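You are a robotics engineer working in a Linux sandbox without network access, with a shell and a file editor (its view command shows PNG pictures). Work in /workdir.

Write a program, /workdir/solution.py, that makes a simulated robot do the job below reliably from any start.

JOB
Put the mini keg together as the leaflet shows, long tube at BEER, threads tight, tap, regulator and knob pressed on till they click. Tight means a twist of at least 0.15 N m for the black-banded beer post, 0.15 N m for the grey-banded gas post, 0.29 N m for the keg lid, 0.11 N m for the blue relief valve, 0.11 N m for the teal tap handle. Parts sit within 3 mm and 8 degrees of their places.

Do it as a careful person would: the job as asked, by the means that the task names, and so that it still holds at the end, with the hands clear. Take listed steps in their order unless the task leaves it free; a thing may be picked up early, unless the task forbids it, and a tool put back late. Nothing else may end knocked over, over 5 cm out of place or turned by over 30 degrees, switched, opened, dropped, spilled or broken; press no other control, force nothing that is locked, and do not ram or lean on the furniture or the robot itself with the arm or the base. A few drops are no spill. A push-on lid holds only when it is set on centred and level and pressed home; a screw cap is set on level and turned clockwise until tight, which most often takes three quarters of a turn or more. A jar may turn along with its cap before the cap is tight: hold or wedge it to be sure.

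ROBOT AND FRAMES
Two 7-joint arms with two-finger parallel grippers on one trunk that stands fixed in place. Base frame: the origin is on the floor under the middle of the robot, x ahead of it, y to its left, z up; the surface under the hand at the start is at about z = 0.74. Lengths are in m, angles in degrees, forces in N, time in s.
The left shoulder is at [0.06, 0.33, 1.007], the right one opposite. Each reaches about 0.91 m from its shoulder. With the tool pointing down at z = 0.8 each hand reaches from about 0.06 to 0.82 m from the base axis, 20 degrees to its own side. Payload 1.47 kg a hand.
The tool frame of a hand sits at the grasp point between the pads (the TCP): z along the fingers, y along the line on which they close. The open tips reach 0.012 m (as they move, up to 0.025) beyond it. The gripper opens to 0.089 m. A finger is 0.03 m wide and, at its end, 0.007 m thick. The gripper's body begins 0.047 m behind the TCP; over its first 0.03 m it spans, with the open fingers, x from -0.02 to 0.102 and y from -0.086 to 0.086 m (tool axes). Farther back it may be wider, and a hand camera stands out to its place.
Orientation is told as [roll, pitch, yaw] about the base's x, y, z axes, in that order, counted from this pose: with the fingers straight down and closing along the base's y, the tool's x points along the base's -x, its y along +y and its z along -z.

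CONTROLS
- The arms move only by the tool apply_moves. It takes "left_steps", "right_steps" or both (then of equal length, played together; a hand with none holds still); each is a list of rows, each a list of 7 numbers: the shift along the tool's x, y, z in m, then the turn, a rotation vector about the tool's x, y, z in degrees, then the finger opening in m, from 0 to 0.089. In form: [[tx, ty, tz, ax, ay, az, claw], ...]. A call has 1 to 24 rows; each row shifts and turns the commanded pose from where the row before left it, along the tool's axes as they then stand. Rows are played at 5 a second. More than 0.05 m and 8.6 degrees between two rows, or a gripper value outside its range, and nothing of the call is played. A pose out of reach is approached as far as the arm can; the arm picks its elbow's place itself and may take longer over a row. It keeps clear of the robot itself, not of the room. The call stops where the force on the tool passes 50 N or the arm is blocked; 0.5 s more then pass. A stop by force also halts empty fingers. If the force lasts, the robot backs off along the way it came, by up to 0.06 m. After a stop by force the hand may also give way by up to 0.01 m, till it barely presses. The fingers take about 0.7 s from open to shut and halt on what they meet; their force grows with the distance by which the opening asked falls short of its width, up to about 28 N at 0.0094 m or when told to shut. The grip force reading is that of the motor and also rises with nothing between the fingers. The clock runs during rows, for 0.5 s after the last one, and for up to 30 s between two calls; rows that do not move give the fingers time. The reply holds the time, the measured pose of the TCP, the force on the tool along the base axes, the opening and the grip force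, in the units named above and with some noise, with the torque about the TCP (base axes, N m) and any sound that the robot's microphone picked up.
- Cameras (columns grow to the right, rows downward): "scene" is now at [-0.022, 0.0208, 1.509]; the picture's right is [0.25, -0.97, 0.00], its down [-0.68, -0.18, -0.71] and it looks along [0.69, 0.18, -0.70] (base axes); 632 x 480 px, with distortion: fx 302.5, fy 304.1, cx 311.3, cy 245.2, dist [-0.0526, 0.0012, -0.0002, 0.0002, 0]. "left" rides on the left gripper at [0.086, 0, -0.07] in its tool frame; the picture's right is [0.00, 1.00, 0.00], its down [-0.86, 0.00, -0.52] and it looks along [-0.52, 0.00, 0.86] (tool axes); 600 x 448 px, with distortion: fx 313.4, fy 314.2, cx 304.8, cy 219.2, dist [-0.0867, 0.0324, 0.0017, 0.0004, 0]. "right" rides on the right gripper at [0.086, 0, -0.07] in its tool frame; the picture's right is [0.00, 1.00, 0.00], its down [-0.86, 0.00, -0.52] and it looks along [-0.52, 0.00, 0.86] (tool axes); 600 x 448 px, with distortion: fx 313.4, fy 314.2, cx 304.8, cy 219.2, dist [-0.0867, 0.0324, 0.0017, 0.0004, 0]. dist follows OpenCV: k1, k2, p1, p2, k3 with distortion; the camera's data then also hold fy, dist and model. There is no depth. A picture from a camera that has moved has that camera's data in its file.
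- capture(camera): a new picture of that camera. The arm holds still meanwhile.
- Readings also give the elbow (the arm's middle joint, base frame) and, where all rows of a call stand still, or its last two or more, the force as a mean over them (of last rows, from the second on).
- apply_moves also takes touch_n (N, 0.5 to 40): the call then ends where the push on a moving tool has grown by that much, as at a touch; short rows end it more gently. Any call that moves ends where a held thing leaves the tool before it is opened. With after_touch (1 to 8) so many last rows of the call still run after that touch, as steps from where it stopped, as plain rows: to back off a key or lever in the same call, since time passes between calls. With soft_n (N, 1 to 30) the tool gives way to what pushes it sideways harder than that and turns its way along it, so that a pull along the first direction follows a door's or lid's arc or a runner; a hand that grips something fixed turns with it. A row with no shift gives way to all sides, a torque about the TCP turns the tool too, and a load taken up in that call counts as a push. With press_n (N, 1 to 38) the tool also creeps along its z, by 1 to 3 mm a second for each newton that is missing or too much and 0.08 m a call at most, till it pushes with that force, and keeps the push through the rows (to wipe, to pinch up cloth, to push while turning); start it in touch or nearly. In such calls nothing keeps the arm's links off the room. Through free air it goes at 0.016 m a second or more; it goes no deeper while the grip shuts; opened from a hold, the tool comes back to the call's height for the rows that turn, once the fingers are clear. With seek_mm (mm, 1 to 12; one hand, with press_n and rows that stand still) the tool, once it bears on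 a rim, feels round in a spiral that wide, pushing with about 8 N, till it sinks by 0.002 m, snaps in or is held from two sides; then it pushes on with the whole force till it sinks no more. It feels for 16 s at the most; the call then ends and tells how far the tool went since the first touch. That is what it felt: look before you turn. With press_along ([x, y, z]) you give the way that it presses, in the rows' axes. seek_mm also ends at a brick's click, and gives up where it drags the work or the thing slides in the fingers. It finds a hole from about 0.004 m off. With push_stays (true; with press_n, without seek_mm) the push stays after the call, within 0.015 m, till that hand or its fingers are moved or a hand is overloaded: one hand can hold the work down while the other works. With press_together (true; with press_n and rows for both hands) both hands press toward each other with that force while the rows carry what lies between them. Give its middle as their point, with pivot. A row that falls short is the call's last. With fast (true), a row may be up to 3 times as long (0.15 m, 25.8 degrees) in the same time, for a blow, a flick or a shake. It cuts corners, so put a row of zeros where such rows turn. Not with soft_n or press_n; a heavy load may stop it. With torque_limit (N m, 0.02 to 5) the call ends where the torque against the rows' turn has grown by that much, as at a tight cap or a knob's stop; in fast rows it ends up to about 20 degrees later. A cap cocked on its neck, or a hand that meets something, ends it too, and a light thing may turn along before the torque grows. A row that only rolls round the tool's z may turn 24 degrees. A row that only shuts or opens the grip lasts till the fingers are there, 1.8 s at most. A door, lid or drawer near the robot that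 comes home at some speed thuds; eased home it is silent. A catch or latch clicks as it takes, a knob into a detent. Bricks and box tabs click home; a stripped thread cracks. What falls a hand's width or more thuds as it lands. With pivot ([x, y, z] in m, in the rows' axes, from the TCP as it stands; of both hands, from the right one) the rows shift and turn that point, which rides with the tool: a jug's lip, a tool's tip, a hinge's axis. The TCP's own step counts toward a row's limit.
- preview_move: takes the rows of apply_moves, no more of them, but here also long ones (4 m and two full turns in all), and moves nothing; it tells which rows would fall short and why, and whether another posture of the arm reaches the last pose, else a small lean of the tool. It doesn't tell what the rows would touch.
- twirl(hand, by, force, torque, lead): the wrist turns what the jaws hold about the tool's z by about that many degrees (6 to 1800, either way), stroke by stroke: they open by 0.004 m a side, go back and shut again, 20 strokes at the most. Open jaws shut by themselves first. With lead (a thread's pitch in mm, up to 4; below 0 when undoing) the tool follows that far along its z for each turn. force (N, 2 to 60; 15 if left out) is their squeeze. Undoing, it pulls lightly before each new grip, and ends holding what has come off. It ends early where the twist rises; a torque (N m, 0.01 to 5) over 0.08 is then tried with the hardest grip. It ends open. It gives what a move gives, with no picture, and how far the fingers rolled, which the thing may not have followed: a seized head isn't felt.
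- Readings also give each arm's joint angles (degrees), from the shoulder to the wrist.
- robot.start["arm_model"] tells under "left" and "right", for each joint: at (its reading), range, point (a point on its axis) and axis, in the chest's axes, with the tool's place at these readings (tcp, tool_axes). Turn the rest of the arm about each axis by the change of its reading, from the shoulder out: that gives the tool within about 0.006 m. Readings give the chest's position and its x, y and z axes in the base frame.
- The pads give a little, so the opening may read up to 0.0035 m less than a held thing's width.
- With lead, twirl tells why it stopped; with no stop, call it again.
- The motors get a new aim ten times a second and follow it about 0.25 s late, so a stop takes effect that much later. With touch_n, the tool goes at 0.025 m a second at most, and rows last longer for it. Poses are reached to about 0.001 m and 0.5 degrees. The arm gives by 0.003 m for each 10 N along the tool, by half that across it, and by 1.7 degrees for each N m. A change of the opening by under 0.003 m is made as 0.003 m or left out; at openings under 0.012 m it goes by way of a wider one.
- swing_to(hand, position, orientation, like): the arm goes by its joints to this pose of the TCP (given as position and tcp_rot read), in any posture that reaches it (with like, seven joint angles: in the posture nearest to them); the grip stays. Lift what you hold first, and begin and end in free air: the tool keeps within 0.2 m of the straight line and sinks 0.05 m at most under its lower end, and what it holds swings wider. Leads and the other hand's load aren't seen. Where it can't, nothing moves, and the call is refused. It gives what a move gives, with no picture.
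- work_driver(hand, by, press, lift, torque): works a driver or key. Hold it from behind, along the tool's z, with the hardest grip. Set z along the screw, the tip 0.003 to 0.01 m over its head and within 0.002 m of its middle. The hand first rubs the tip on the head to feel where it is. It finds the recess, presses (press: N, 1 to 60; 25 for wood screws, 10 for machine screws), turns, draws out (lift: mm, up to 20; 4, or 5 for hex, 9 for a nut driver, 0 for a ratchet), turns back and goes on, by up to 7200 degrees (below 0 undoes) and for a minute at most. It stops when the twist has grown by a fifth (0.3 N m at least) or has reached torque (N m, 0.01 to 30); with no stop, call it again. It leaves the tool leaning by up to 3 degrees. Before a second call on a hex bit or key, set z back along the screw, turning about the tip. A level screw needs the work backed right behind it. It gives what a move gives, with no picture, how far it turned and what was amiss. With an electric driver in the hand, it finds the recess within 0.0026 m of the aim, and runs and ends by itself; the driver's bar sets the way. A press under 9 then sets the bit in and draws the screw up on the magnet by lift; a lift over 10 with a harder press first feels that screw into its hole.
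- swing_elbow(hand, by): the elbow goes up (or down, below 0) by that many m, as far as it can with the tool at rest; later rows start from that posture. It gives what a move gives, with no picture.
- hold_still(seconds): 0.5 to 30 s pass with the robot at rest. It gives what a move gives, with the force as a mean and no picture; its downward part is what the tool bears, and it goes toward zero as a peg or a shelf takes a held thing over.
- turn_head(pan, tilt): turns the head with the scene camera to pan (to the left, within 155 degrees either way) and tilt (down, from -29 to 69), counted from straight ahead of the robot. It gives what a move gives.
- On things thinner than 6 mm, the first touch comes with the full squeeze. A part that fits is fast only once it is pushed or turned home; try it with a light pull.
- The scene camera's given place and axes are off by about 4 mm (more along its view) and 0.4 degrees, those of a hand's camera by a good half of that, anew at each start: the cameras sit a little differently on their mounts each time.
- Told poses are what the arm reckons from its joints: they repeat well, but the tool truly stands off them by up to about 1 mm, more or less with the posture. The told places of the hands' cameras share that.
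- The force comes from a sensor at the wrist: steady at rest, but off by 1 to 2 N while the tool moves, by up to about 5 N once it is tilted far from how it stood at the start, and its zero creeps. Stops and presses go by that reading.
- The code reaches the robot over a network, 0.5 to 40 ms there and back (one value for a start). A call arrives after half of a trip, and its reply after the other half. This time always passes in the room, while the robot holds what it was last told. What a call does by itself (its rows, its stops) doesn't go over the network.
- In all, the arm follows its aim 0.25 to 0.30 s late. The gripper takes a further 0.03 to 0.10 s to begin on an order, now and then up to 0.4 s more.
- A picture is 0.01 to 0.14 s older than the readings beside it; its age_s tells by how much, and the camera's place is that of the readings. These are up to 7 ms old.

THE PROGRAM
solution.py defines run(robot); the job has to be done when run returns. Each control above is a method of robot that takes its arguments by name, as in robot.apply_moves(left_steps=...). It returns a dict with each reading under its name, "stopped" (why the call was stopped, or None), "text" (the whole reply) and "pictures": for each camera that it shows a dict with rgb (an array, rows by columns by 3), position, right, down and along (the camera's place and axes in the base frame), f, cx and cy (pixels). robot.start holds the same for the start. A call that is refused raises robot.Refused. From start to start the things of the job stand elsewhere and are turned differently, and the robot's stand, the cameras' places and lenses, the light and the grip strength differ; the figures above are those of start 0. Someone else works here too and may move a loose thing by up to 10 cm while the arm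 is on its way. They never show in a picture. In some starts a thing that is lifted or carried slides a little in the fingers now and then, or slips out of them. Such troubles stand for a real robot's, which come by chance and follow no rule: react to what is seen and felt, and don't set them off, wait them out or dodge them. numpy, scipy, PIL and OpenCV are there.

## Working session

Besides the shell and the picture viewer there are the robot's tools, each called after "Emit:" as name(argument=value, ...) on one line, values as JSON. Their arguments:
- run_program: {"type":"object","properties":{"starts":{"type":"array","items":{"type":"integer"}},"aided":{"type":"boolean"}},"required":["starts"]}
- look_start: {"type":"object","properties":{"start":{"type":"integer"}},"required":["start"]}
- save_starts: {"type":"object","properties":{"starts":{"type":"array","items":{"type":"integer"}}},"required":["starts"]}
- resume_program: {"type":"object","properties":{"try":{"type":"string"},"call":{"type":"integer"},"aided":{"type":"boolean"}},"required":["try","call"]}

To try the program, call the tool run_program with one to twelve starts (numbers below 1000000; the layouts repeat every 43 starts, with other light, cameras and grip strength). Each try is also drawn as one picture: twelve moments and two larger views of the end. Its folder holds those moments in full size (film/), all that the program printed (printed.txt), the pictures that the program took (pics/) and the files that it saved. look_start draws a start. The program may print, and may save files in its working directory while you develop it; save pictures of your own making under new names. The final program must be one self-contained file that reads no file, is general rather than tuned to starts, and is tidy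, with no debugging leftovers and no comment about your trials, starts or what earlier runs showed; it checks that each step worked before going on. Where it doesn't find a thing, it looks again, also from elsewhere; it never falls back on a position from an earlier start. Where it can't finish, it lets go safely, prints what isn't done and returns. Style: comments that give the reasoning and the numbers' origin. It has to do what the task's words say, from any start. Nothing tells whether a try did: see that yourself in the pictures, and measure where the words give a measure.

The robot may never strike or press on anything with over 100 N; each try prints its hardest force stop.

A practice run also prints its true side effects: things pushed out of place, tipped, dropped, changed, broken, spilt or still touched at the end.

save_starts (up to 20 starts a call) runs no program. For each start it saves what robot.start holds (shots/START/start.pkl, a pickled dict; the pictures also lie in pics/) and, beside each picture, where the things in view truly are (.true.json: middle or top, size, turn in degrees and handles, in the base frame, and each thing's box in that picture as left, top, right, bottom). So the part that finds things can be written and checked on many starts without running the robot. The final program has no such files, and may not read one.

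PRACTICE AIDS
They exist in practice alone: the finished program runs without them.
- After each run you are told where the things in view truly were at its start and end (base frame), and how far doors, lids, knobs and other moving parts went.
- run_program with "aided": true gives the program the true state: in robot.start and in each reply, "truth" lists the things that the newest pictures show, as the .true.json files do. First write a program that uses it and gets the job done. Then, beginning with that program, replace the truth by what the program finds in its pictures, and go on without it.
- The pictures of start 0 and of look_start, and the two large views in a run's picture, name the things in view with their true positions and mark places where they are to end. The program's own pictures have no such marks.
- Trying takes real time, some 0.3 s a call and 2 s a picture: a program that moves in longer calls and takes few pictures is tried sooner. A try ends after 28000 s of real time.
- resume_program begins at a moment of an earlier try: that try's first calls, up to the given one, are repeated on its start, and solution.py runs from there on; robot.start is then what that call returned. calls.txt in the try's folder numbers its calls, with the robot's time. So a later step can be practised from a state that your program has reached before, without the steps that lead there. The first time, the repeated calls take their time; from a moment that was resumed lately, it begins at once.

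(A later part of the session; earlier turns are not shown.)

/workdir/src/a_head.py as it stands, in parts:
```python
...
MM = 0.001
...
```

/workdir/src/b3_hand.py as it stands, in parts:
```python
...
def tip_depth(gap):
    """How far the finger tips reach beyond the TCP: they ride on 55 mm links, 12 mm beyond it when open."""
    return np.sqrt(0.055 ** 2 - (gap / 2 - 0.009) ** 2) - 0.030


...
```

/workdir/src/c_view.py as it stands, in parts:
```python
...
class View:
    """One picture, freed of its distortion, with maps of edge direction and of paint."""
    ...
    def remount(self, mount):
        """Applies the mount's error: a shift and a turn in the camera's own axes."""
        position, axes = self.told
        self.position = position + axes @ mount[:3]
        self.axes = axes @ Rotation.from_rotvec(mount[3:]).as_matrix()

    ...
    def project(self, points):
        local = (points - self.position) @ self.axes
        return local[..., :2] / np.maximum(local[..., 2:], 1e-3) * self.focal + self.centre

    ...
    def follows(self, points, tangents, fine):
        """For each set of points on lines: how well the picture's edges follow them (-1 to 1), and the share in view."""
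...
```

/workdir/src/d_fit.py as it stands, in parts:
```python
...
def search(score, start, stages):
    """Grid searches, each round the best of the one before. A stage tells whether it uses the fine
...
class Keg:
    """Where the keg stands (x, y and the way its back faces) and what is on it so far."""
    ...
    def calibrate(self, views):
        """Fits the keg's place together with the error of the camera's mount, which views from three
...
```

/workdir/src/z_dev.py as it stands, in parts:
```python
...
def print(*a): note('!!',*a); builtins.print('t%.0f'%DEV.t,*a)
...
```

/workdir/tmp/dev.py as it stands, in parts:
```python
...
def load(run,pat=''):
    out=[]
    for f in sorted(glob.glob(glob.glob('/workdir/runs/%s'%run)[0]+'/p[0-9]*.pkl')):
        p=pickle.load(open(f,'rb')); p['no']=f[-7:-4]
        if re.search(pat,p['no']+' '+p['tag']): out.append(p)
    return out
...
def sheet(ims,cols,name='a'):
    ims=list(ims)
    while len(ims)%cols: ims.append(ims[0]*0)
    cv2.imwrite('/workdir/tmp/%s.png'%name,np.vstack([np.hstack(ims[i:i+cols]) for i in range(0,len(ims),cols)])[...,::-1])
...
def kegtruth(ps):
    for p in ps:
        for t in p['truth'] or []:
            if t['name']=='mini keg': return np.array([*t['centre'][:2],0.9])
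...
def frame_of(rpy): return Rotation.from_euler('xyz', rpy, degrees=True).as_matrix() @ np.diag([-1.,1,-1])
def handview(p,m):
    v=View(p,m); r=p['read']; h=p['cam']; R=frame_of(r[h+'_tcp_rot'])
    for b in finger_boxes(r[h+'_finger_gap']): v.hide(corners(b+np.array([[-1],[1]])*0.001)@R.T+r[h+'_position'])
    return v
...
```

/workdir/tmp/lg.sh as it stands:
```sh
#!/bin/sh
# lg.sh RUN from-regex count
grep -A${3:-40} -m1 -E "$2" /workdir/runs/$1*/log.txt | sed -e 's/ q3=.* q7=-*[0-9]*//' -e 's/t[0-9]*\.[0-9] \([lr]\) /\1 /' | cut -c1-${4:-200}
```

Emit:
run_program(starts=[14,0], aided=true)

```text
start 14: the program ran to its end; ended at 251 s after 142 calls; force stops 0; side effects: none; picture: runs/022_start14/film.png
truly, at the start (base frame, m): long dip tube middle [0.587, 0.328, 0.82], turned -83.0 degrees; poppet middle [0.598, 0.232, 0.772], turned -83.0 degrees; short dip tube middle [0.692, 0.116, 0.759], turned -83.0 degrees; poppet middle [0.604, 0.185, 0.772], turned -83.0 degrees; lid gasket middle [0.341, 0.116, 0.743], turned -62.0 degrees; black-banded beer post middle [0.717, 0.289, 0.76], turned -95.0 degrees; black beer tap middle [0.637, -0.17, 0.772], turned 125.0 degrees; grey-banded gas post middle [0.479, 0.225, 0.76], turned -138.0 degrees; grey gas regulator middle [0.671, -0.253, 0.772], turned -4.0 degrees; keg lid middle [0.588, -0.285, 0.749], turned -3.0 degrees; blue relief valve middle [0.401, -0.086, 0.75], turned 3.0 degrees; teal tap handle middle [0.521, -0.216, 0.767], turned -141.0 degrees; yellow pressure knob middle [0.411, -0.217, 0.747], turned 26.0 degrees; valve rest middle [0.52, -0.27, 0.745], turned -90.0 degrees; mini keg middle [0.55, 0.0, 0.843], turned -90.0 degrees; worn washer middle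 [0.41, -0.5, 0.744], turned -90.0 degrees
truly, at the end (base frame, m): long dip tube middle [0.55, -0.067, 0.844], turned -80.0 degrees; poppet middle [0.551, -0.066, 0.921], turned -82.0 degrees; short dip tube middle [0.548, 0.069, 0.897], turned -71.0 degrees; poppet middle [0.549, 0.069, 0.921], turned -82.0 degrees; lid gasket middle [0.341, 0.116, 0.743], turned -62.0 degrees; black-banded beer post middle [0.717, 0.289, 0.76], turned -95.0 degrees; black beer tap middle [0.637, -0.17, 0.772], turned 125.0 degrees; grey-banded gas post middle [0.548, 0.069, 0.92], turned -117.0 degrees; grey gas regulator middle [0.671, -0.253, 0.772], turned -4.0 degrees; keg lid middle [0.588, -0.285, 0.749], turned -3.0 degrees; blue relief valve middle [0.401, -0.086, 0.75], turned 3.0 degrees; teal tap handle middle [0.521, -0.216, 0.767], turned -141.0 degrees; yellow pressure knob middle [0.411, -0.217, 0.747], turned 26.0 degrees; mini keg middle [0.549, 0.001, 0.843], turned -89.0 degrees; tube stand middle [0.596, 0.256, 0.754], turned -83.0 degrees; leaflet middle [0.861, 0.025, 0.973], turned -92.0 degrees
t249 gas post: there is no room to turn it
dev stop
real 313 cpu 13

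start 0: the program ran to its end; ended at 102 s after 69 calls; force stops 0; side effects: none; picture: runs/022_start0/film.png
truly, at the start (base frame, m): long dip tube middle [0.631, 0.422, 0.82], turned -68.0 degrees; poppet middle [0.684, 0.288, 0.772], turned -68.0 degrees; lid gasket middle [0.481, 0.47, 0.743], turned -91.0 degrees; black-banded beer post middle [0.494, 0.362, 0.76], turned 5.0 degrees; black beer tap middle [0.675, -0.124, 0.772], turned 134.0 degrees; grey-banded gas post middle [0.434, 0.365, 0.76], turned -41.0 degrees; grey gas regulator middle [0.647, -0.247, 0.772], turned 47.0 degrees; keg lid middle [0.564, -0.087, 0.749], turned 41.0 degrees; blue relief valve middle [0.448, 0.083, 0.75], turned -118.0 degrees; teal tap handle middle [0.417, 0.008, 0.767], turned -8.0 degrees; yellow pressure knob middle [0.472, -0.049, 0.747], turned 163.0 degrees; valve rest middle [0.57, -0.17, 0.745], turned -90.0 degrees; mini keg middle [0.6, 0.1, 0.843], turned -90.0 degrees; blue hose plug middle [0.411, 0.699, 0.748], turned 0.0 degrees; blue gas hose middle [0.445, 0.609, 0.744]; worn washer middle [0.46, -0.4, 0.744], turned -90.0 degrees
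truly, at the end (base frame, m): long dip tube middle [0.479, -0.138, 0.746], turned -35.0 degrees; poppet middle [0.666, 0.333, 0.772], turned -68.0 degrees; short dip tube middle [0.806, 0.329, 0.759], turned -164.0 degrees; poppet middle [0.684, 0.288, 0.772], turned -68.0 degrees; lid gasket middle [0.481, 0.47, 0.743], turned -91.0 degrees; black-banded beer post middle [0.494, 0.362, 0.76], turned 5.0 degrees; black beer tap middle [0.675, -0.124, 0.772], turned 134.0 degrees; grey-banded gas post middle [0.434, 0.365, 0.76], turned -41.0 degrees; grey gas regulator middle [0.647, -0.247, 0.772], turned 47.0 degrees; keg lid middle [0.564, -0.087, 0.749], turned 41.0 degrees; blue relief valve middle [0.448, 0.083, 0.75], turned -118.0 degrees; teal tap handle middle [0.417, 0.008, 0.767], turned -8.0 degrees; yellow pressure knob middle [0.472, -0.049, 0.747], turned 163.0 degrees; mini keg middle [0.6, 0.1, 0.843], turned -90.0 degrees; knurled bonnet middle [0.46, -0.5, 0.75], turned 90.0 degrees; leaflet middle [0.938, 0.074, 0.973], turned -89.0 degrees
t100 long tube: it would not go in
dev stop
real 117 cpu 9
```

```bash
cd /workdir; tmp/lg.sh 022_start0 '== plan long' 40 | grep -v ' fly \| rise ' ; echo; tmp/lg.sh 022_start14 '== plan short' 150 330| grep -v ' fly \| rise \| take n\|release'
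```

```text
== plan long tube left cost 2.1 tilt 10 width 14 pick [  0.6309   0.4221   0.9122 330.      10.    ] place [  0.6003   0.0324   0.9402 330.      10.    ]
#40   pic 016 take long tube
      confirm err [0. 0. 0.] nose None moved 0.0
#41 l take n9 touch_=5.0 0.6311 0.4222 0.9118 h-30.0 t9.8 F-0.1,-0.5,0.0 Tz0.02 g28.1/0 
#42 l take n1  0.6311 0.4221 0.9118 h-30.0 t9.8 F-0.3,-0.6,0.2 Tz0.02 g14.4/28 
#45   pic 017 sight long tube
      in hand true-believed (heading frame) [-0.8 -3.6 -0.1] tilt 3 nose None
      sight: in hand moved [-1.7 -1.6 -0.3] keg moved [ 0.  -0.4  0. ] site [-0.1  0.2  0. ]
#46 l set_on n2  0.6011 0.0301 1.0900 h-30.0 t9.8 F-0.1,-0.4,0.2 Tz0.03 g14.1/28 
#47 l set_on n3  0.6007 0.0301 1.0799 h-30.0 t9.9 F-0.2,-0.2,0.0 Tz0.03 g14.1/28 
#48 l lower n7 touch_=2.5 0.6006 0.0299 1.0751 h-30.0 t9.8 F-0.3,-0.1,0.6 Tz0.02 g14.1/28 row 5: 
#49 l set_on n1  0.6009 0.0298 1.0791 h-30.0 t9.8 F0.0,-0.2,0.0 Tz0.01 g14.1/28 
#50 l set_on n2  0.6030 0.0288 1.0804 h-30.0 t9.8 F-0.1,-0.1,-0.2 Tz0.00 g14.1/28 
#51 l lower n7 touch_=2.5 0.6032 0.0295 1.0754 h-30.0 t9.8 F0.0,0.0,1.1 Tz0.01 g14.1/28 row 6: 
#52 l set_on n1  0.6032 0.0294 1.0791 h-30.0 t9.8 F-0.2,-0.2,0.0 Tz0.02 g13.7/28 
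#53 l set_on n2  0.6022 0.0304 1.0802 h-30.0 t9.8 F-0.2,-0.5,-0.1 Tz0.02 g13.7/28 
#54 l lower n7 touch_=2.5 0.6023 0.0301 1.0751 h-30.0 t9.8 F0.3,0.0,0.4 Tz0.00 g13.7/28 row 6: 
#55 l set_on n1  0.6021 0.0303 1.0791 h-30.0 t9.8 F0.0,-0.4,-0.1 Tz0.01 g13.7/28 
#56 l set_on n2  0.6014 0.0311 1.0798 h-30.0 t9.8 F-0.1,0.0,0.2 Tz0.00 g13.7/28 
#57 l lower n7 touch_=2.5 0.6013 0.0320 1.0752 h-30.1 t10.0 F0.1,-0.1,0.8 Tz0.01 g13.7/28 row 6: 
#58 l set_on n1  0.6014 0.0321 1.0789 h-30.0 t9.7 F-0.3,-0.3,0.2 Tz0.02 g13.7/28 
#59 l set_on n2  0.5995 0.0300 1.0800 h-30.0 t9.7 F0.2,0.0,-0.1 Tz0.00 g13.7/28 
#60 l lower n7 touch_=2.5 0.5996 0.0300 1.0748 h-30.0 t9.7 F0.2,0.0,0.7 Tz0.01 g13.7/28 row 6: 
#61 l set_on n1  0.5996 0.0300 1.0800 h-30.0 t9.7 F0.3,-0.1,0.0 Tz0.01 g13.7/28 
#62 l set_on n2  0.5994 0.0289 1.0798 h-30.0 t9.7 F-0.3,0.0,0.1 Tz0.01 g13.7/28 
#63 l lower n7 touch_=2.5 0.5992 0.0298 1.0750 h-30.0 t9.7 F-0.1,-0.2,0.7 Tz0.02 g13.7/28 row 6: 
#64 l set_on n1  0.5992 0.0297 1.0800 h-30.0 t9.7 F-0.1,-0.2,-0.2 Tz0.01 g13.7/28 
#65 l set_on n2  0.6014 0.0288 1.0798 h-30.0 t9.7 F-0.4,0.1,-0.3 Tz0.00 g13.7/27 
#66 l lower n7 touch_=2.5 0.6015 0.0286 1.0748 h-30.0 t9.7 F0.2,0.0,0.4 Tz0.01 g13.7/28 row 6: 
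#67 l set_on n1  0.6012 0.0286 1.0799 h-30.0 t9.7 F-0.2,-0.2,-0.6 Tz0.02 g13.7/28 
!! long tube: it would not go in
#68 l let_go n1  0.6011 0.0286 1.0799 h-30.0 t10.1 F-0.3,-0.2,0.0 Tz0.02 g25.5/0 
Traceback (most recent call last):
  File "solution.py", line 992, in do
    return self.mount(step)
           ~~~~~~~~~~^^^^^^

== plan short tube left cost 1.9 tilt 10 width 14 pick [  0.6919   0.1161   0.7982 300.      10.    ] place [  0.5512   0.0696   0.9402 307.5     10.    ]
#54   pic 019 take short tube
      confirm err [0.  2.1 0. ] nose None moved 0.0
#59   pic 020 sight short tube
      in hand true-believed (heading frame) [ 0.4  0.2 -0.1] tilt 1 nose None
      sight: in hand moved [-1.5 -1.3 -0.3] keg moved [-0.8  0.3  0. ] site [0. 0. 0.]
#60 l set_on n2  0.5505 0.0674 0.9886 h-52.4 t10.0 F0.1,-0.2,0.1 Tz-0.02 g13.2/24 
#61 l set_on n3  0.5504 0.0687 0.9750 h-52.4 t10.0 F0.1,-0.1,-0.1 Tz-0.02 g13.2/24 
#62 l lower n7 touch_=2.5 0.5506 0.0689 0.9692 h-52.4 t10.0 F0.2,0.0,0.0 Tz-0.02 g13.2/24 row 6: 
#63 l press n1 press_=8.0,press_=[-0.17  0.    0.98],seek_m=4.0 0.5483 0.0697 0.9374 h-51.8 t10.9 F0.3,-0.2,0.1 Tz-0.02 g13.2/24 row 1: it sank and bears again, or is held from two sides the left tool went since the first touch: [-0.0017, 0.0009, 0.0]
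#64 l press n2  0.5484 0.0699 0.9373 h-51.8 t10.9 F0.4,-0.1,0.2 Tz-0.02 g13.2/24 
      SET aim err [ 0.6 -1.7] heading frame [1.7 0.6] foot z 0.8785
#67   pic 021 check short tube
      CHECK short tube [-1.5 -0.8  0. ] tilt 0 yaw -75.0
== plan poppet left cost 4.0 tilt 0 width 12 pick [  0.598    0.232    0.7949 322.5      0.    ] place [  0.5506  -0.0662   0.9439 322.5      0.    ]
#69   pic 022 take poppet
      confirm err [0.  2.1 0. ] nose None moved 0.0
#74   pic 023 sight poppet
      in hand true-believed (heading frame) [ 1.1  0.1 -0.1] tilt 0 nose None
      sight: in hand moved [-0.3 -1.9  0. ] keg moved [0.4 0.4 0. ] site [ 0.3 -0.1  0. ]
#75 l set_on n1  0.5517 -0.0680 0.9726 h-37.2 t-0.0 F0.4,-0.2,-0.1 Tz0.00 g12.0/24 
#76 l set_on n3  0.5519 -0.0682 0.9555 h-37.2 t-0.0 F0.1,-0.1,-0.1 Tz0.00 g12.0/24 
#77 l lower n7 touch_=2.5 0.5519 -0.0683 0.9511 h-37.2 t-0.0 F0.1,0.0,0.2 Tz0.00 g12.0/24 row 5: 
#78 l press n1 press_=8.0,press_=[0. 0. 1.],seek_m=4.0 0.5508 -0.0676 0.9432 h-37.1 t0.1 F0.1,0.0,0.3 Tz0.00 g12.0/24 row 1: it sank and bears again, or is held from two sides the left tool went since the first touch: [-0.001, 0.0009, -0.0073]
#79 l press n2  0.5508 -0.0676 0.9432 h-37.1 t-0.0 F0.1,-0.1,0.2 Tz0.00 g12.0/24 
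      SET aim err [ 0.1 -0.3] heading frame [0.3 0.2] foot z 0.9089
#82   pic 024 check poppet
      CHECK poppet [-0.  -2.2  0. ] tilt 0 yaw -83.0
== plan poppet left cost 4.0 tilt 0 width 12 pick [  0.604    0.185    0.7949 330.       0.    ] place [  0.5509   0.0702   0.9439 330.       0.    ]
#84   pic 025 take poppet
      confirm err [-1.4  2.1  0. ] nose None moved 0.0
#89   pic 026 sight poppet
      in hand true-believed (heading frame) [ 2.4  0.3 -0.1] tilt 0 nose None
      sight: in hand moved [ 1.4 -2.3 -0. ] keg moved [ 0.4 -0.7  0. ] site [-0.1  0.1  0. ]
#90 l set_on n1  0.5487 0.0685 0.9746 h-30.1 t-0.3 F0.2,-0.2,0.3 Tz0.00 g12.0/24 
#91 l set_on n3  0.5487 0.0682 0.9567 h-30.1 t-0.3 F0.1,0.0,0.2 Tz0.00 g12.0/23 
#92 l lower n7 touch_=2.5 0.5487 0.0682 0.9514 h-30.1 t-0.3 F0.0,0.0,0.0 Tz0.00 g12.0/24 row 6: 
#93 l press n1 press_=8.0,press_=[ 0.01 -0.    1.  ],seek_m=4.0 0.5503 0.0690 0.9424 h-30.1 t-0.3 F-7.0,7.2,10.2 Tz0.02 g12.0/24  the left tool went since the first touch: [0.0012, 0.0005, -0.0021]
#94 l press n2  0.5505 0.0689 0.9425 h-30.3 t-0.3 F-2.8,4.2,4.8 Tz0.00 g12.0/24 
      SET aim err [-1.6 -0.8] heading frame [-1.   1.5] foot z 0.9069
#97   pic 027 check poppet
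      CHECK poppet [-1.3 -0.5  0. ] tilt 0 yaw -84.0
== plan gas post left cost 0.9 tilt 0 width 25 pick [ 0.479   0.225   0.7754 75.      0.    ] place [ 0.5513  0.0695  0.9399 90.      0.    ]
#99   pic 028 take gas post
      confirm err [-0.7  0.7  0. ] nose None moved 0.0
#104   pic 029 sight gas post
      in hand true-believed (heading frame) [-0.5 -0.1 -0. ] tilt 0 nose None
      sight: in hand moved [-1.6 -0.7 -0. ] keg moved [-0.8 -1.2  0. ] site [-0.1  0.2  0. ]
#105 l set_on n1  0.5514 0.0693 0.9909 h89.8 t0.1 F0.3,-0.3,-0.7 Tz0.00 g24.0/24 
#106 l set_on n3  0.5515 0.0701 0.9739 h89.9 t0.1 F0.2,-0.1,-0.3 Tz0.00 g24.0/24 
#107 l lower n7 touch_=2.5 0.5510 0.0702 0.9624 h89.9 t0.1 F0.2,-0.2,-0.2 Tz0.00 g24.0/24 
#108 l lower n13 touch_=6.0 0.5515 0.0702 0.9483 h89.9 t0.1 F0.4,0.0,0.4 Tz0.00 g24.0/24 row 11: 
#109 l press n1 press_=8.0,press_=[-0.   -0.01  1.  ],seek_m=4.0 0.5490 0.0694 0.9411 h90.0 t0.5 F0.9,0.1,0.5 Tz0.01 g24.0/24 row 1: it sank and bears again, or is held from two sides the left tool went since the first touch: [-0.0024, -0.0005, -0.0073]
#110 l press n2  0.5490 0.0694 0.9411 h90.0 t0.5 F0.9,0.1,0.1 Tz0.01 g24.0/23 
      SET aim err [1.8 0.6] heading frame [0.6 1.8] foot z 0.9047
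#111 l screw n1  0.5490 0.0694 0.9411 h90.0 t0.5 F0.6,0.0,0.0 Tz0.00 g24.0/10 
#112 l screw n1  0.5490 0.0694 0.9411 h90.0 t0.5 F0.6,-0.1,-0.1 Tz0.01 g24.0/10 
#113 l stroke n12 torque=0.07,fast=1.0 0.5491 0.0695 0.9397 h171.9 t0.0 F2.8,-0.3,-0.7 Tz0.02 g24.0/10 
#114 l screw n1  0.5474 0.0691 0.9395 h171.8 t0.1 F0.2,-0.3,0.1 Tz-0.01 g34.8/0 
#115 l screw n17 fast=1.0 0.5469 0.0692 0.9400 h111.7 t0.2 F0.3,0.0,0.1 Tz0.00 g34.8/0 
#116 l screw n1  0.5489 0.0699 0.9405 h111.9 t0.1 F4.0,0.5,0.0 Tz0.00 g24.0/10 
#117 l stroke n13 torque=0.07,fast=1.0 0.5483 0.0696 0.9392 h171.4 t0.1 F4.1,1.0,0.3 Tz0.02 g24.0/10 
#118 l screw n1  0.5463 0.0684 0.9384 h171.9 t0.1 F0.3,-0.2,0.2 Tz0.00 g34.8/0 
#119 l screw n17 fast=1.0 0.5473 0.0693 0.9388 h112.0 t0.2 F0.4,-0.2,0.2 Tz-0.01 g34.8/0 
#120 l screw n1  0.5484 0.0702 0.9389 h112.1 t0.2 F2.7,0.5,0.2 Tz0.00 g24.0/10 
#121 l stroke n13 torque=0.07,fast=1.0 0.5481 0.0695 0.9377 h171.6 t0.2 F5.0,1.0,0.2 Tz0.02 g24.0/9 
#122 l screw n1  0.5481 0.0695 0.9376 h171.4 t0.2 F0.4,-0.2,0.3 Tz0.00 g34.8/0 
#123 l screw n17 fast=1.0 0.5471 0.0691 0.9367 h111.8 t-0.0 F0.4,-0.3,0.2 Tz-0.01 g34.8/0 
#124 l screw n1  0.5481 0.0698 0.9369 h111.9 t-0.1 F3.1,0.5,0.1 Tz0.02 g24.0/10 
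#125 l stroke n13 torque=0.07,fast=1.0 0.5489 0.0672 0.9363 h-76.1 t-0.0 F2.8,-0.5,0.2 Tz-0.21 g24.8/11 row 10: the torque grew by the amount asked
#126 l screw n1  0.5482 0.0695 0.9360 h-75.6 t-0.4 F0.6,0.0,0.2 Tz0.00 g34.3/0 
#127 l twist n3  0.5483 0.0695 0.9360 h-75.6 t-0.4 F0.6,-0.1,0.4 Tz0.00 g34.3/0 
#128 l screw n1  0.5482 0.0695 0.9361 h-75.8 t-0.4 F0.6,0.2,0.4 Tz-0.11 g25.2/24 
#129 l stroke n24 torque=0.2 0.5485 0.0684 0.9361 h-81.5 t0.2 F0.0,0.6,0.3 Tz-0.19 g24.0/24 row 5: the torque grew by the amount asked
#130 l twist n3  0.5485 0.0684 0.9361 h-81.5 t0.2 F-0.1,0.2,0.3 Tz-0.21 g24.0/24 
#131 l screw n1  0.5485 0.0684 0.9361 h-81.0 t0.2 F0.3,0.2,0.2 Tz0.00 g35.2/0 
#132 l screw n11 fast=1.0 0.5491 0.0699 0.9368 h98.9 t0.1 F0.3,-0.2,0.2 Tz0.00 g35.2/0 
#133 l screw n1  0.5484 0.0698 0.9366 h98.7 t0.2 F-2.8,0.5,1.0 Tz-0.02 g24.0/10 
#134 l stroke n13 torque=0.07,fast=1.0 0.5483 0.0700 0.9364 h96.8 t0.1 F-0.6,0.2,0.3 Tz-0.22 g24.8/11 row 2: the torque grew by the amount asked
#135 l screw n1  0.5484 0.0690 0.9364 h97.4 t0.2 F0.3,0.0,0.2 Tz0.00 g35.2/0 
#136 l twist n3  0.5484 0.0690 0.9364 h97.4 t0.2 F0.3,0.0,0.1 Tz0.00 g35.2/0 
#137 l screw n1  0.5485 0.0690 0.9365 h97.2 t0.2 F0.8,0.1,0.2 Tz-0.10 g24.8/24 
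#138 l stroke n24 torque=0.2 0.5483 0.0689 0.9365 h92.9 t0.0 F0.2,-0.4,0.1 Tz-0.28 g24.0/24 row 4: the torque grew by the amount asked
#139 l twist n3  0.5483 0.0689 0.9365 h92.9 t0.0 F0.1,0.0,0.1 Tz-0.26 g24.0/24 
#140 l screw n1  0.5483 0.0689 0.9365 h93.4 t0.0 F0.4,-0.3,0.2 Tz0.00 g35.2/0 
!! gas post: there is no room to turn it
#141 l let_go n1  0.5483 0.0689 0.9365 h93.4 t0.0 F0.4,-0.3,0.2 Tz0.00 g47.3/0 
Traceback (most recent call last):
  File "solution.py", line 992, in do
    return self.mount(step)
           ~~~~~~~~~~^^^^^^
  File "solution.py", line 1110, in mount
    arm, hold = self.screw(arm, hold, step)
                ~~~~~~~~~~^^^^^^^^^^^^^^^^^
  File "solution.py", line 1259, in screw
    raise Mishap("there is no room to turn it")
<run_path>.Mishap: there is no room to turn it

During handling of the above exception, another exception occurred:

Traceback (most recent call last):
  File "solution.py", line 1391, in run
    try: _run(Spy(robot))
         ~~~~^^^^^^^^^^^^
  File "solution.py", line 1281, in run
    job.run()
    ~~~~~~~^^
  File "solution.py", line 984, in run
    self.do(self.steps[0])
    ~~~~~~~^^^^^^^^^^^^^^^
  File "solution.py", line 996, in do
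    self.survey()
    ~~~~~~~~~~~^^
  File "solution.py", line 1331, in wrapped
    if before: before(self,*a)
               ~~~~~~^^^^^^^^^
  File "solution.py", line 1363, in before_survey
    if DEV.surveys>DEV.most: raise RuntimeError('dev stop')
                             ^^^^^^^^^^^^^^^^^^^^^^^^^^^^^^
RuntimeError: dev stop
```

```bash
cd /workdir; cat > tmp/t22.py <<'E'
exec(open('/workdir/tmp/dev.py').read())
ims=[]
def zoom(v,c,half,size=400,pts=()):
    k=size/2/half; M=np.array([[k,0,size/2-k*c[0]],[0,k,size/2-k*c[1]]]); im=cv2.warpAffine(v.rgb,M,(size,size),flags=cv2.INTER_CUBIC)
    im=(255*np.clip(im/max(np.percentile(im,98),60),0,1)**0.6).astype(np.uint8)
    for q in pts: cv2.circle(im,tuple(int(x) for x in np.round(16*(k*(q-c)+size/2))),14,(255,0,255),-1,cv2.LINE_AA,4)
    return im
for run in ('022_start0','022_start14'):
    ps=load(run)
    for p in ps:
        if p['no'] in('003','006'):
            m=[q['mount'] for q in ps if q['cam']==p['cam']][-1]; print(run,p['cam'],m*1000)
            v=View(p,m); r=p['read']; h=p['cam']; R=frame_of(r[h+'_tcp_rot']); T=np.array(r[h+'_position'])
            P=np.array([[x,y,tip_depth(0)-z] for x in(0.015,) for y in(-0.007,0,0.007) for z in (0,0.01,0.02,0.03)])
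            ims.append(zoom(v,v.project(T+R@[0.015,0,0.01]),55,pts=v.project(T+P@R.T)))
        if p['no']=='017':
            v=View(p,p['mount']); r=p['read']; h=p['cam']; R=frame_of(r[h+'_tcp_rot']); T=np.array(r[h+'_position'])
            ims.append(zoom(v,v.project(T+R@[0,0,0.05]),85))
        if p['no']=='016':
            v=View(p,p['mount']); ims.append(zoom(v,np.array([303,230]),85))
sheet(ims,4)
E
python3 tmp/t22.py
```

```text
022_start0 right [-0.2508 -0.1591  2.1888 -0.9363 -0.6412  0.6979]
022_start0 left [-0.9236 -1.3638  2.9823 -5.6413  4.2354  0.948 ]
022_start14 right [-0.9534 -1.3869 -6.2063  1.0104  3.9842  0.7797]
022_start14 left [ 0.6998  1.3556  0.4273 -1.3026  1.5175  0.5366]
```

View /workdir/tmp/a.png

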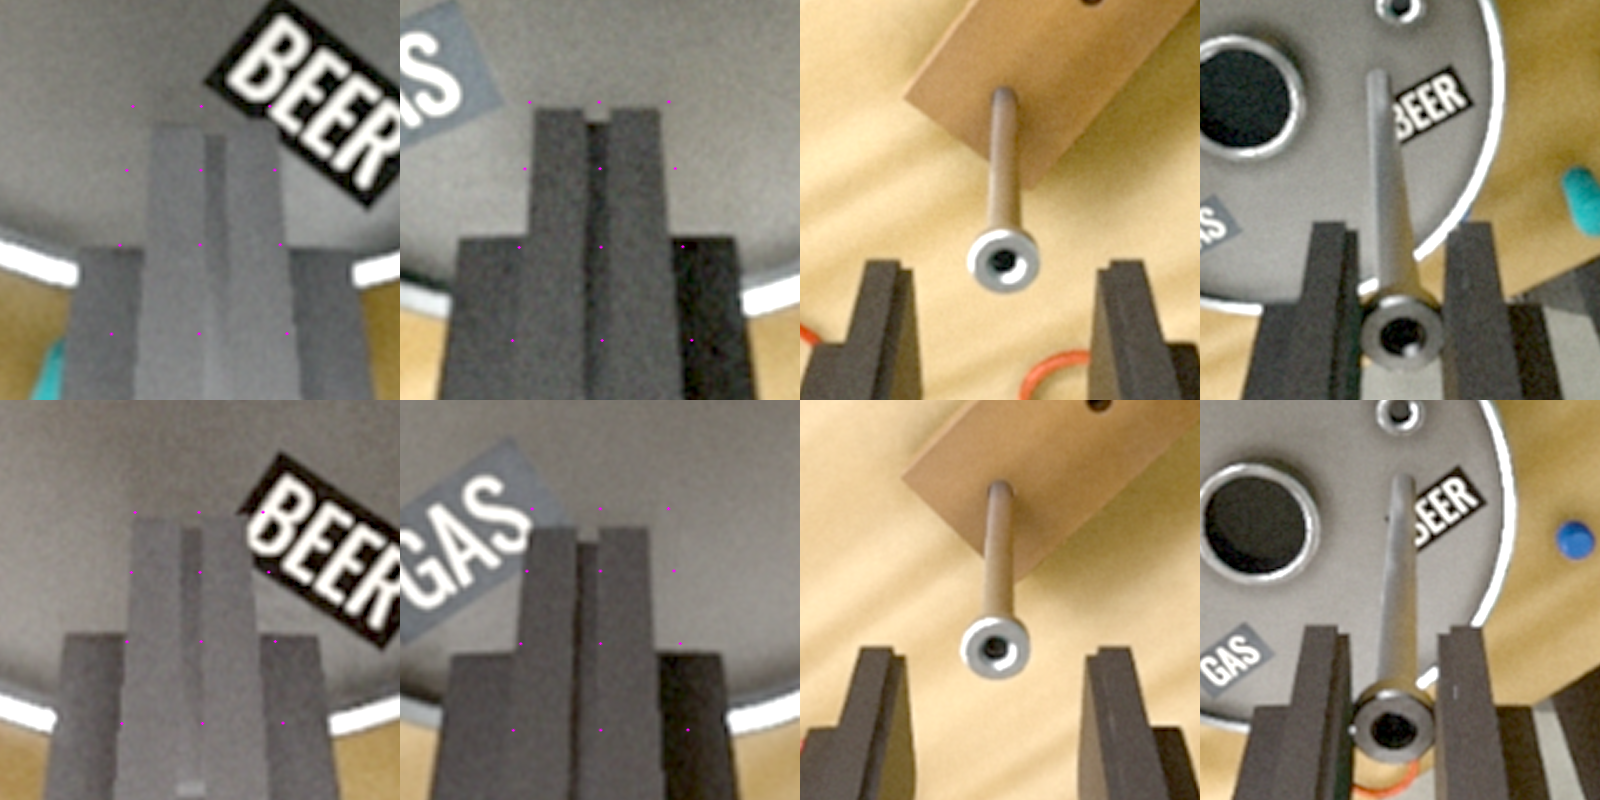

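```bash
cd /workdir; cat > tmp/t23.py <<'E'
exec(open('/workdir/tmp/dev.py').read())
def tips(views,w=0.0065):
    run=np.array([[0,0,0.002]]*16+[[0,0.002,0]]*6); 
    P=np.array([[0.015,y,tip_depth(0)-z] for y in(-w,w) for z in np.arange(1,16,2)*MM]+[[0.015,y*MM,tip_depth(0)] for y in(-6,-4.5,-3,3,4.5,6)])
    def score(S,fine): return sum(v.follows(v.hand[0]+(P+S[:,None])@v.hand[1].T,run@v.hand[1].T,fine)[0] for v in views)/len(views)
    return search(score,np.zeros(3),[(False,(0,1),(0.007,0.0003),(0.012,0.0005)),(True,(0,1),(0.0005,0.00005),(0.001,0.0001))])
out=[]
for run in sorted(glob.glob('runs/015*'))+['runs/021_start14','runs/022_start14','runs/022_start0']:
    ps=load(run[5:]); k=kegtruth(ps)
    for side in('left','right'):
        q=[p for p in ps if p['cam']==side and ('keg' in p['tag'] or 'cal' in p['tag'])][:3]
        keg=Keg(); keg.place[:2]=k[:2]; vs=[handview(p,np.zeros(6)) for p in q]
        m=keg.calibrate(vs)
        for v,p in zip(vs,q): v.open[:]=1; v.hand=np.array(p['read'][side+'_position']),frame_of(p['read'][side+'_tcp_rot'])
        s,fit=tips(vs); ws=[tips(vs,w)[1] for w in(0.006,0.0063,0.0065,0.0067,0.007)]
        for v in vs: v.remount(np.zeros(6))
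        s0,_=tips(vs)
        print(run[5:],side,'gap',q[0]['read'][side+'_finger_gap'],'tips cal',(s*1000).round(2)[1:],'raw',(s0*1000).round(2)[1:],'fit %.2f'%fit,np.round(ws,2),'keg',((keg.place-k)[:2]*1000).round(1)); out.append([*s,*s0])
print(np.mean(out,0)*1000,np.std(out,0)*1000)
E
python3 tmp/t23.py
```

```text
015_start0 left gap 0.0 tips cal [ 0.  -1.5] raw [ 0.3 -3.1] fit 0.47 [0.51 0.51 0.47 0.42 0.36] keg [0.4 0.2]
015_start0 right gap 0.0 tips cal [-0.5 -1.9] raw [ 0.5 -2.9] fit 0.35 [0.42 0.4  0.35 0.28 0.26] keg [ 0.8 -0.5]
015_start11 left gap 0.0 tips cal [-0.45 -2.  ] raw [ 0.75 -1.4 ] fit 0.39 [0.43 0.43 0.39 0.38 0.39] keg [-0.4 -0.7]
015_start11 right gap 0.0 tips cal [-0.8 -0.5] raw [-0.2 -3.5] fit 0.24 [0.29 0.32 0.24 0.24 0.29] keg [-1.5  1.3]
015_start19 left gap 0.0 tips cal [-0.8 -2.7] raw [-0.5  1.5] fit 0.39 [0.47 0.45 0.39 0.31 0.26] keg [0.3 1.5]
015_start19 right gap 0.0 tips cal [ 6.3 -4.6] raw [ 4.85 -6.3 ] fit 0.29 [0.32 0.28 0.29 0.3  0.29] keg [0.7 2. ]
015_start2 left gap 0.0 tips cal [-0.2 -2.9] raw [ 0.8 -4.1] fit 0.42 [0.47 0.45 0.42 0.37 0.3 ] keg [0.8 1.1]
015_start2 right gap 0.0 tips cal [ 0.45 -2.3 ] raw [-0.4 -2.2] fit 0.33 [0.32 0.3  0.33 0.33 0.3 ] keg [2.  0.7]
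015_start21 left gap 0.0 tips cal [-0.55 -1.5 ] raw [2.45 0.3 ] fit 0.34 [0.42 0.38 0.34 0.33 0.29] keg [0.5 0.9]
015_start21 right gap 0.0 tips cal [ 6.3 -4.2] raw [ 5.55 -3.6 ] fit 0.20 [0.27 0.25 0.2  0.21 0.19] keg [0.5 1.5]
015_start26 left gap 0.0 tips cal [-0.5 -3. ] raw [-0.3 -1.5] fit 0.36 [0.41 0.39 0.36 0.34 0.29] keg [-0.7  1.6]
015_start26 right gap 0.0 tips cal [-1.   0.8] raw [-0.1  0.5] fit 0.26 [0.35 0.32 0.26 0.22 0.21] keg [-0.8  2.1]
015_start27 left gap 0.0 tips cal [ 0.15 -2.5 ] raw [ 0.15 -3.9 ] fit 0.46 [0.49 0.48 0.46 0.42 0.36] keg [-0.2  1.9]
015_start27 right gap 0.0 tips cal [-6.7 -5.9] raw [-6.5 -4. ] fit 0.22 [0.19 0.18 0.22 0.22 0.22] keg [-0.9  1.6]Traceback (most recent call last):
  File "/workdir/tmp/t23.py", line 12, in <module>
    keg=Keg(); keg.place[:2]=k[:2]; vs=[handview(p,np.zeros(6)) for p in q]
                             ~^^^^
TypeError: 'NoneType' object is not subscriptable
```

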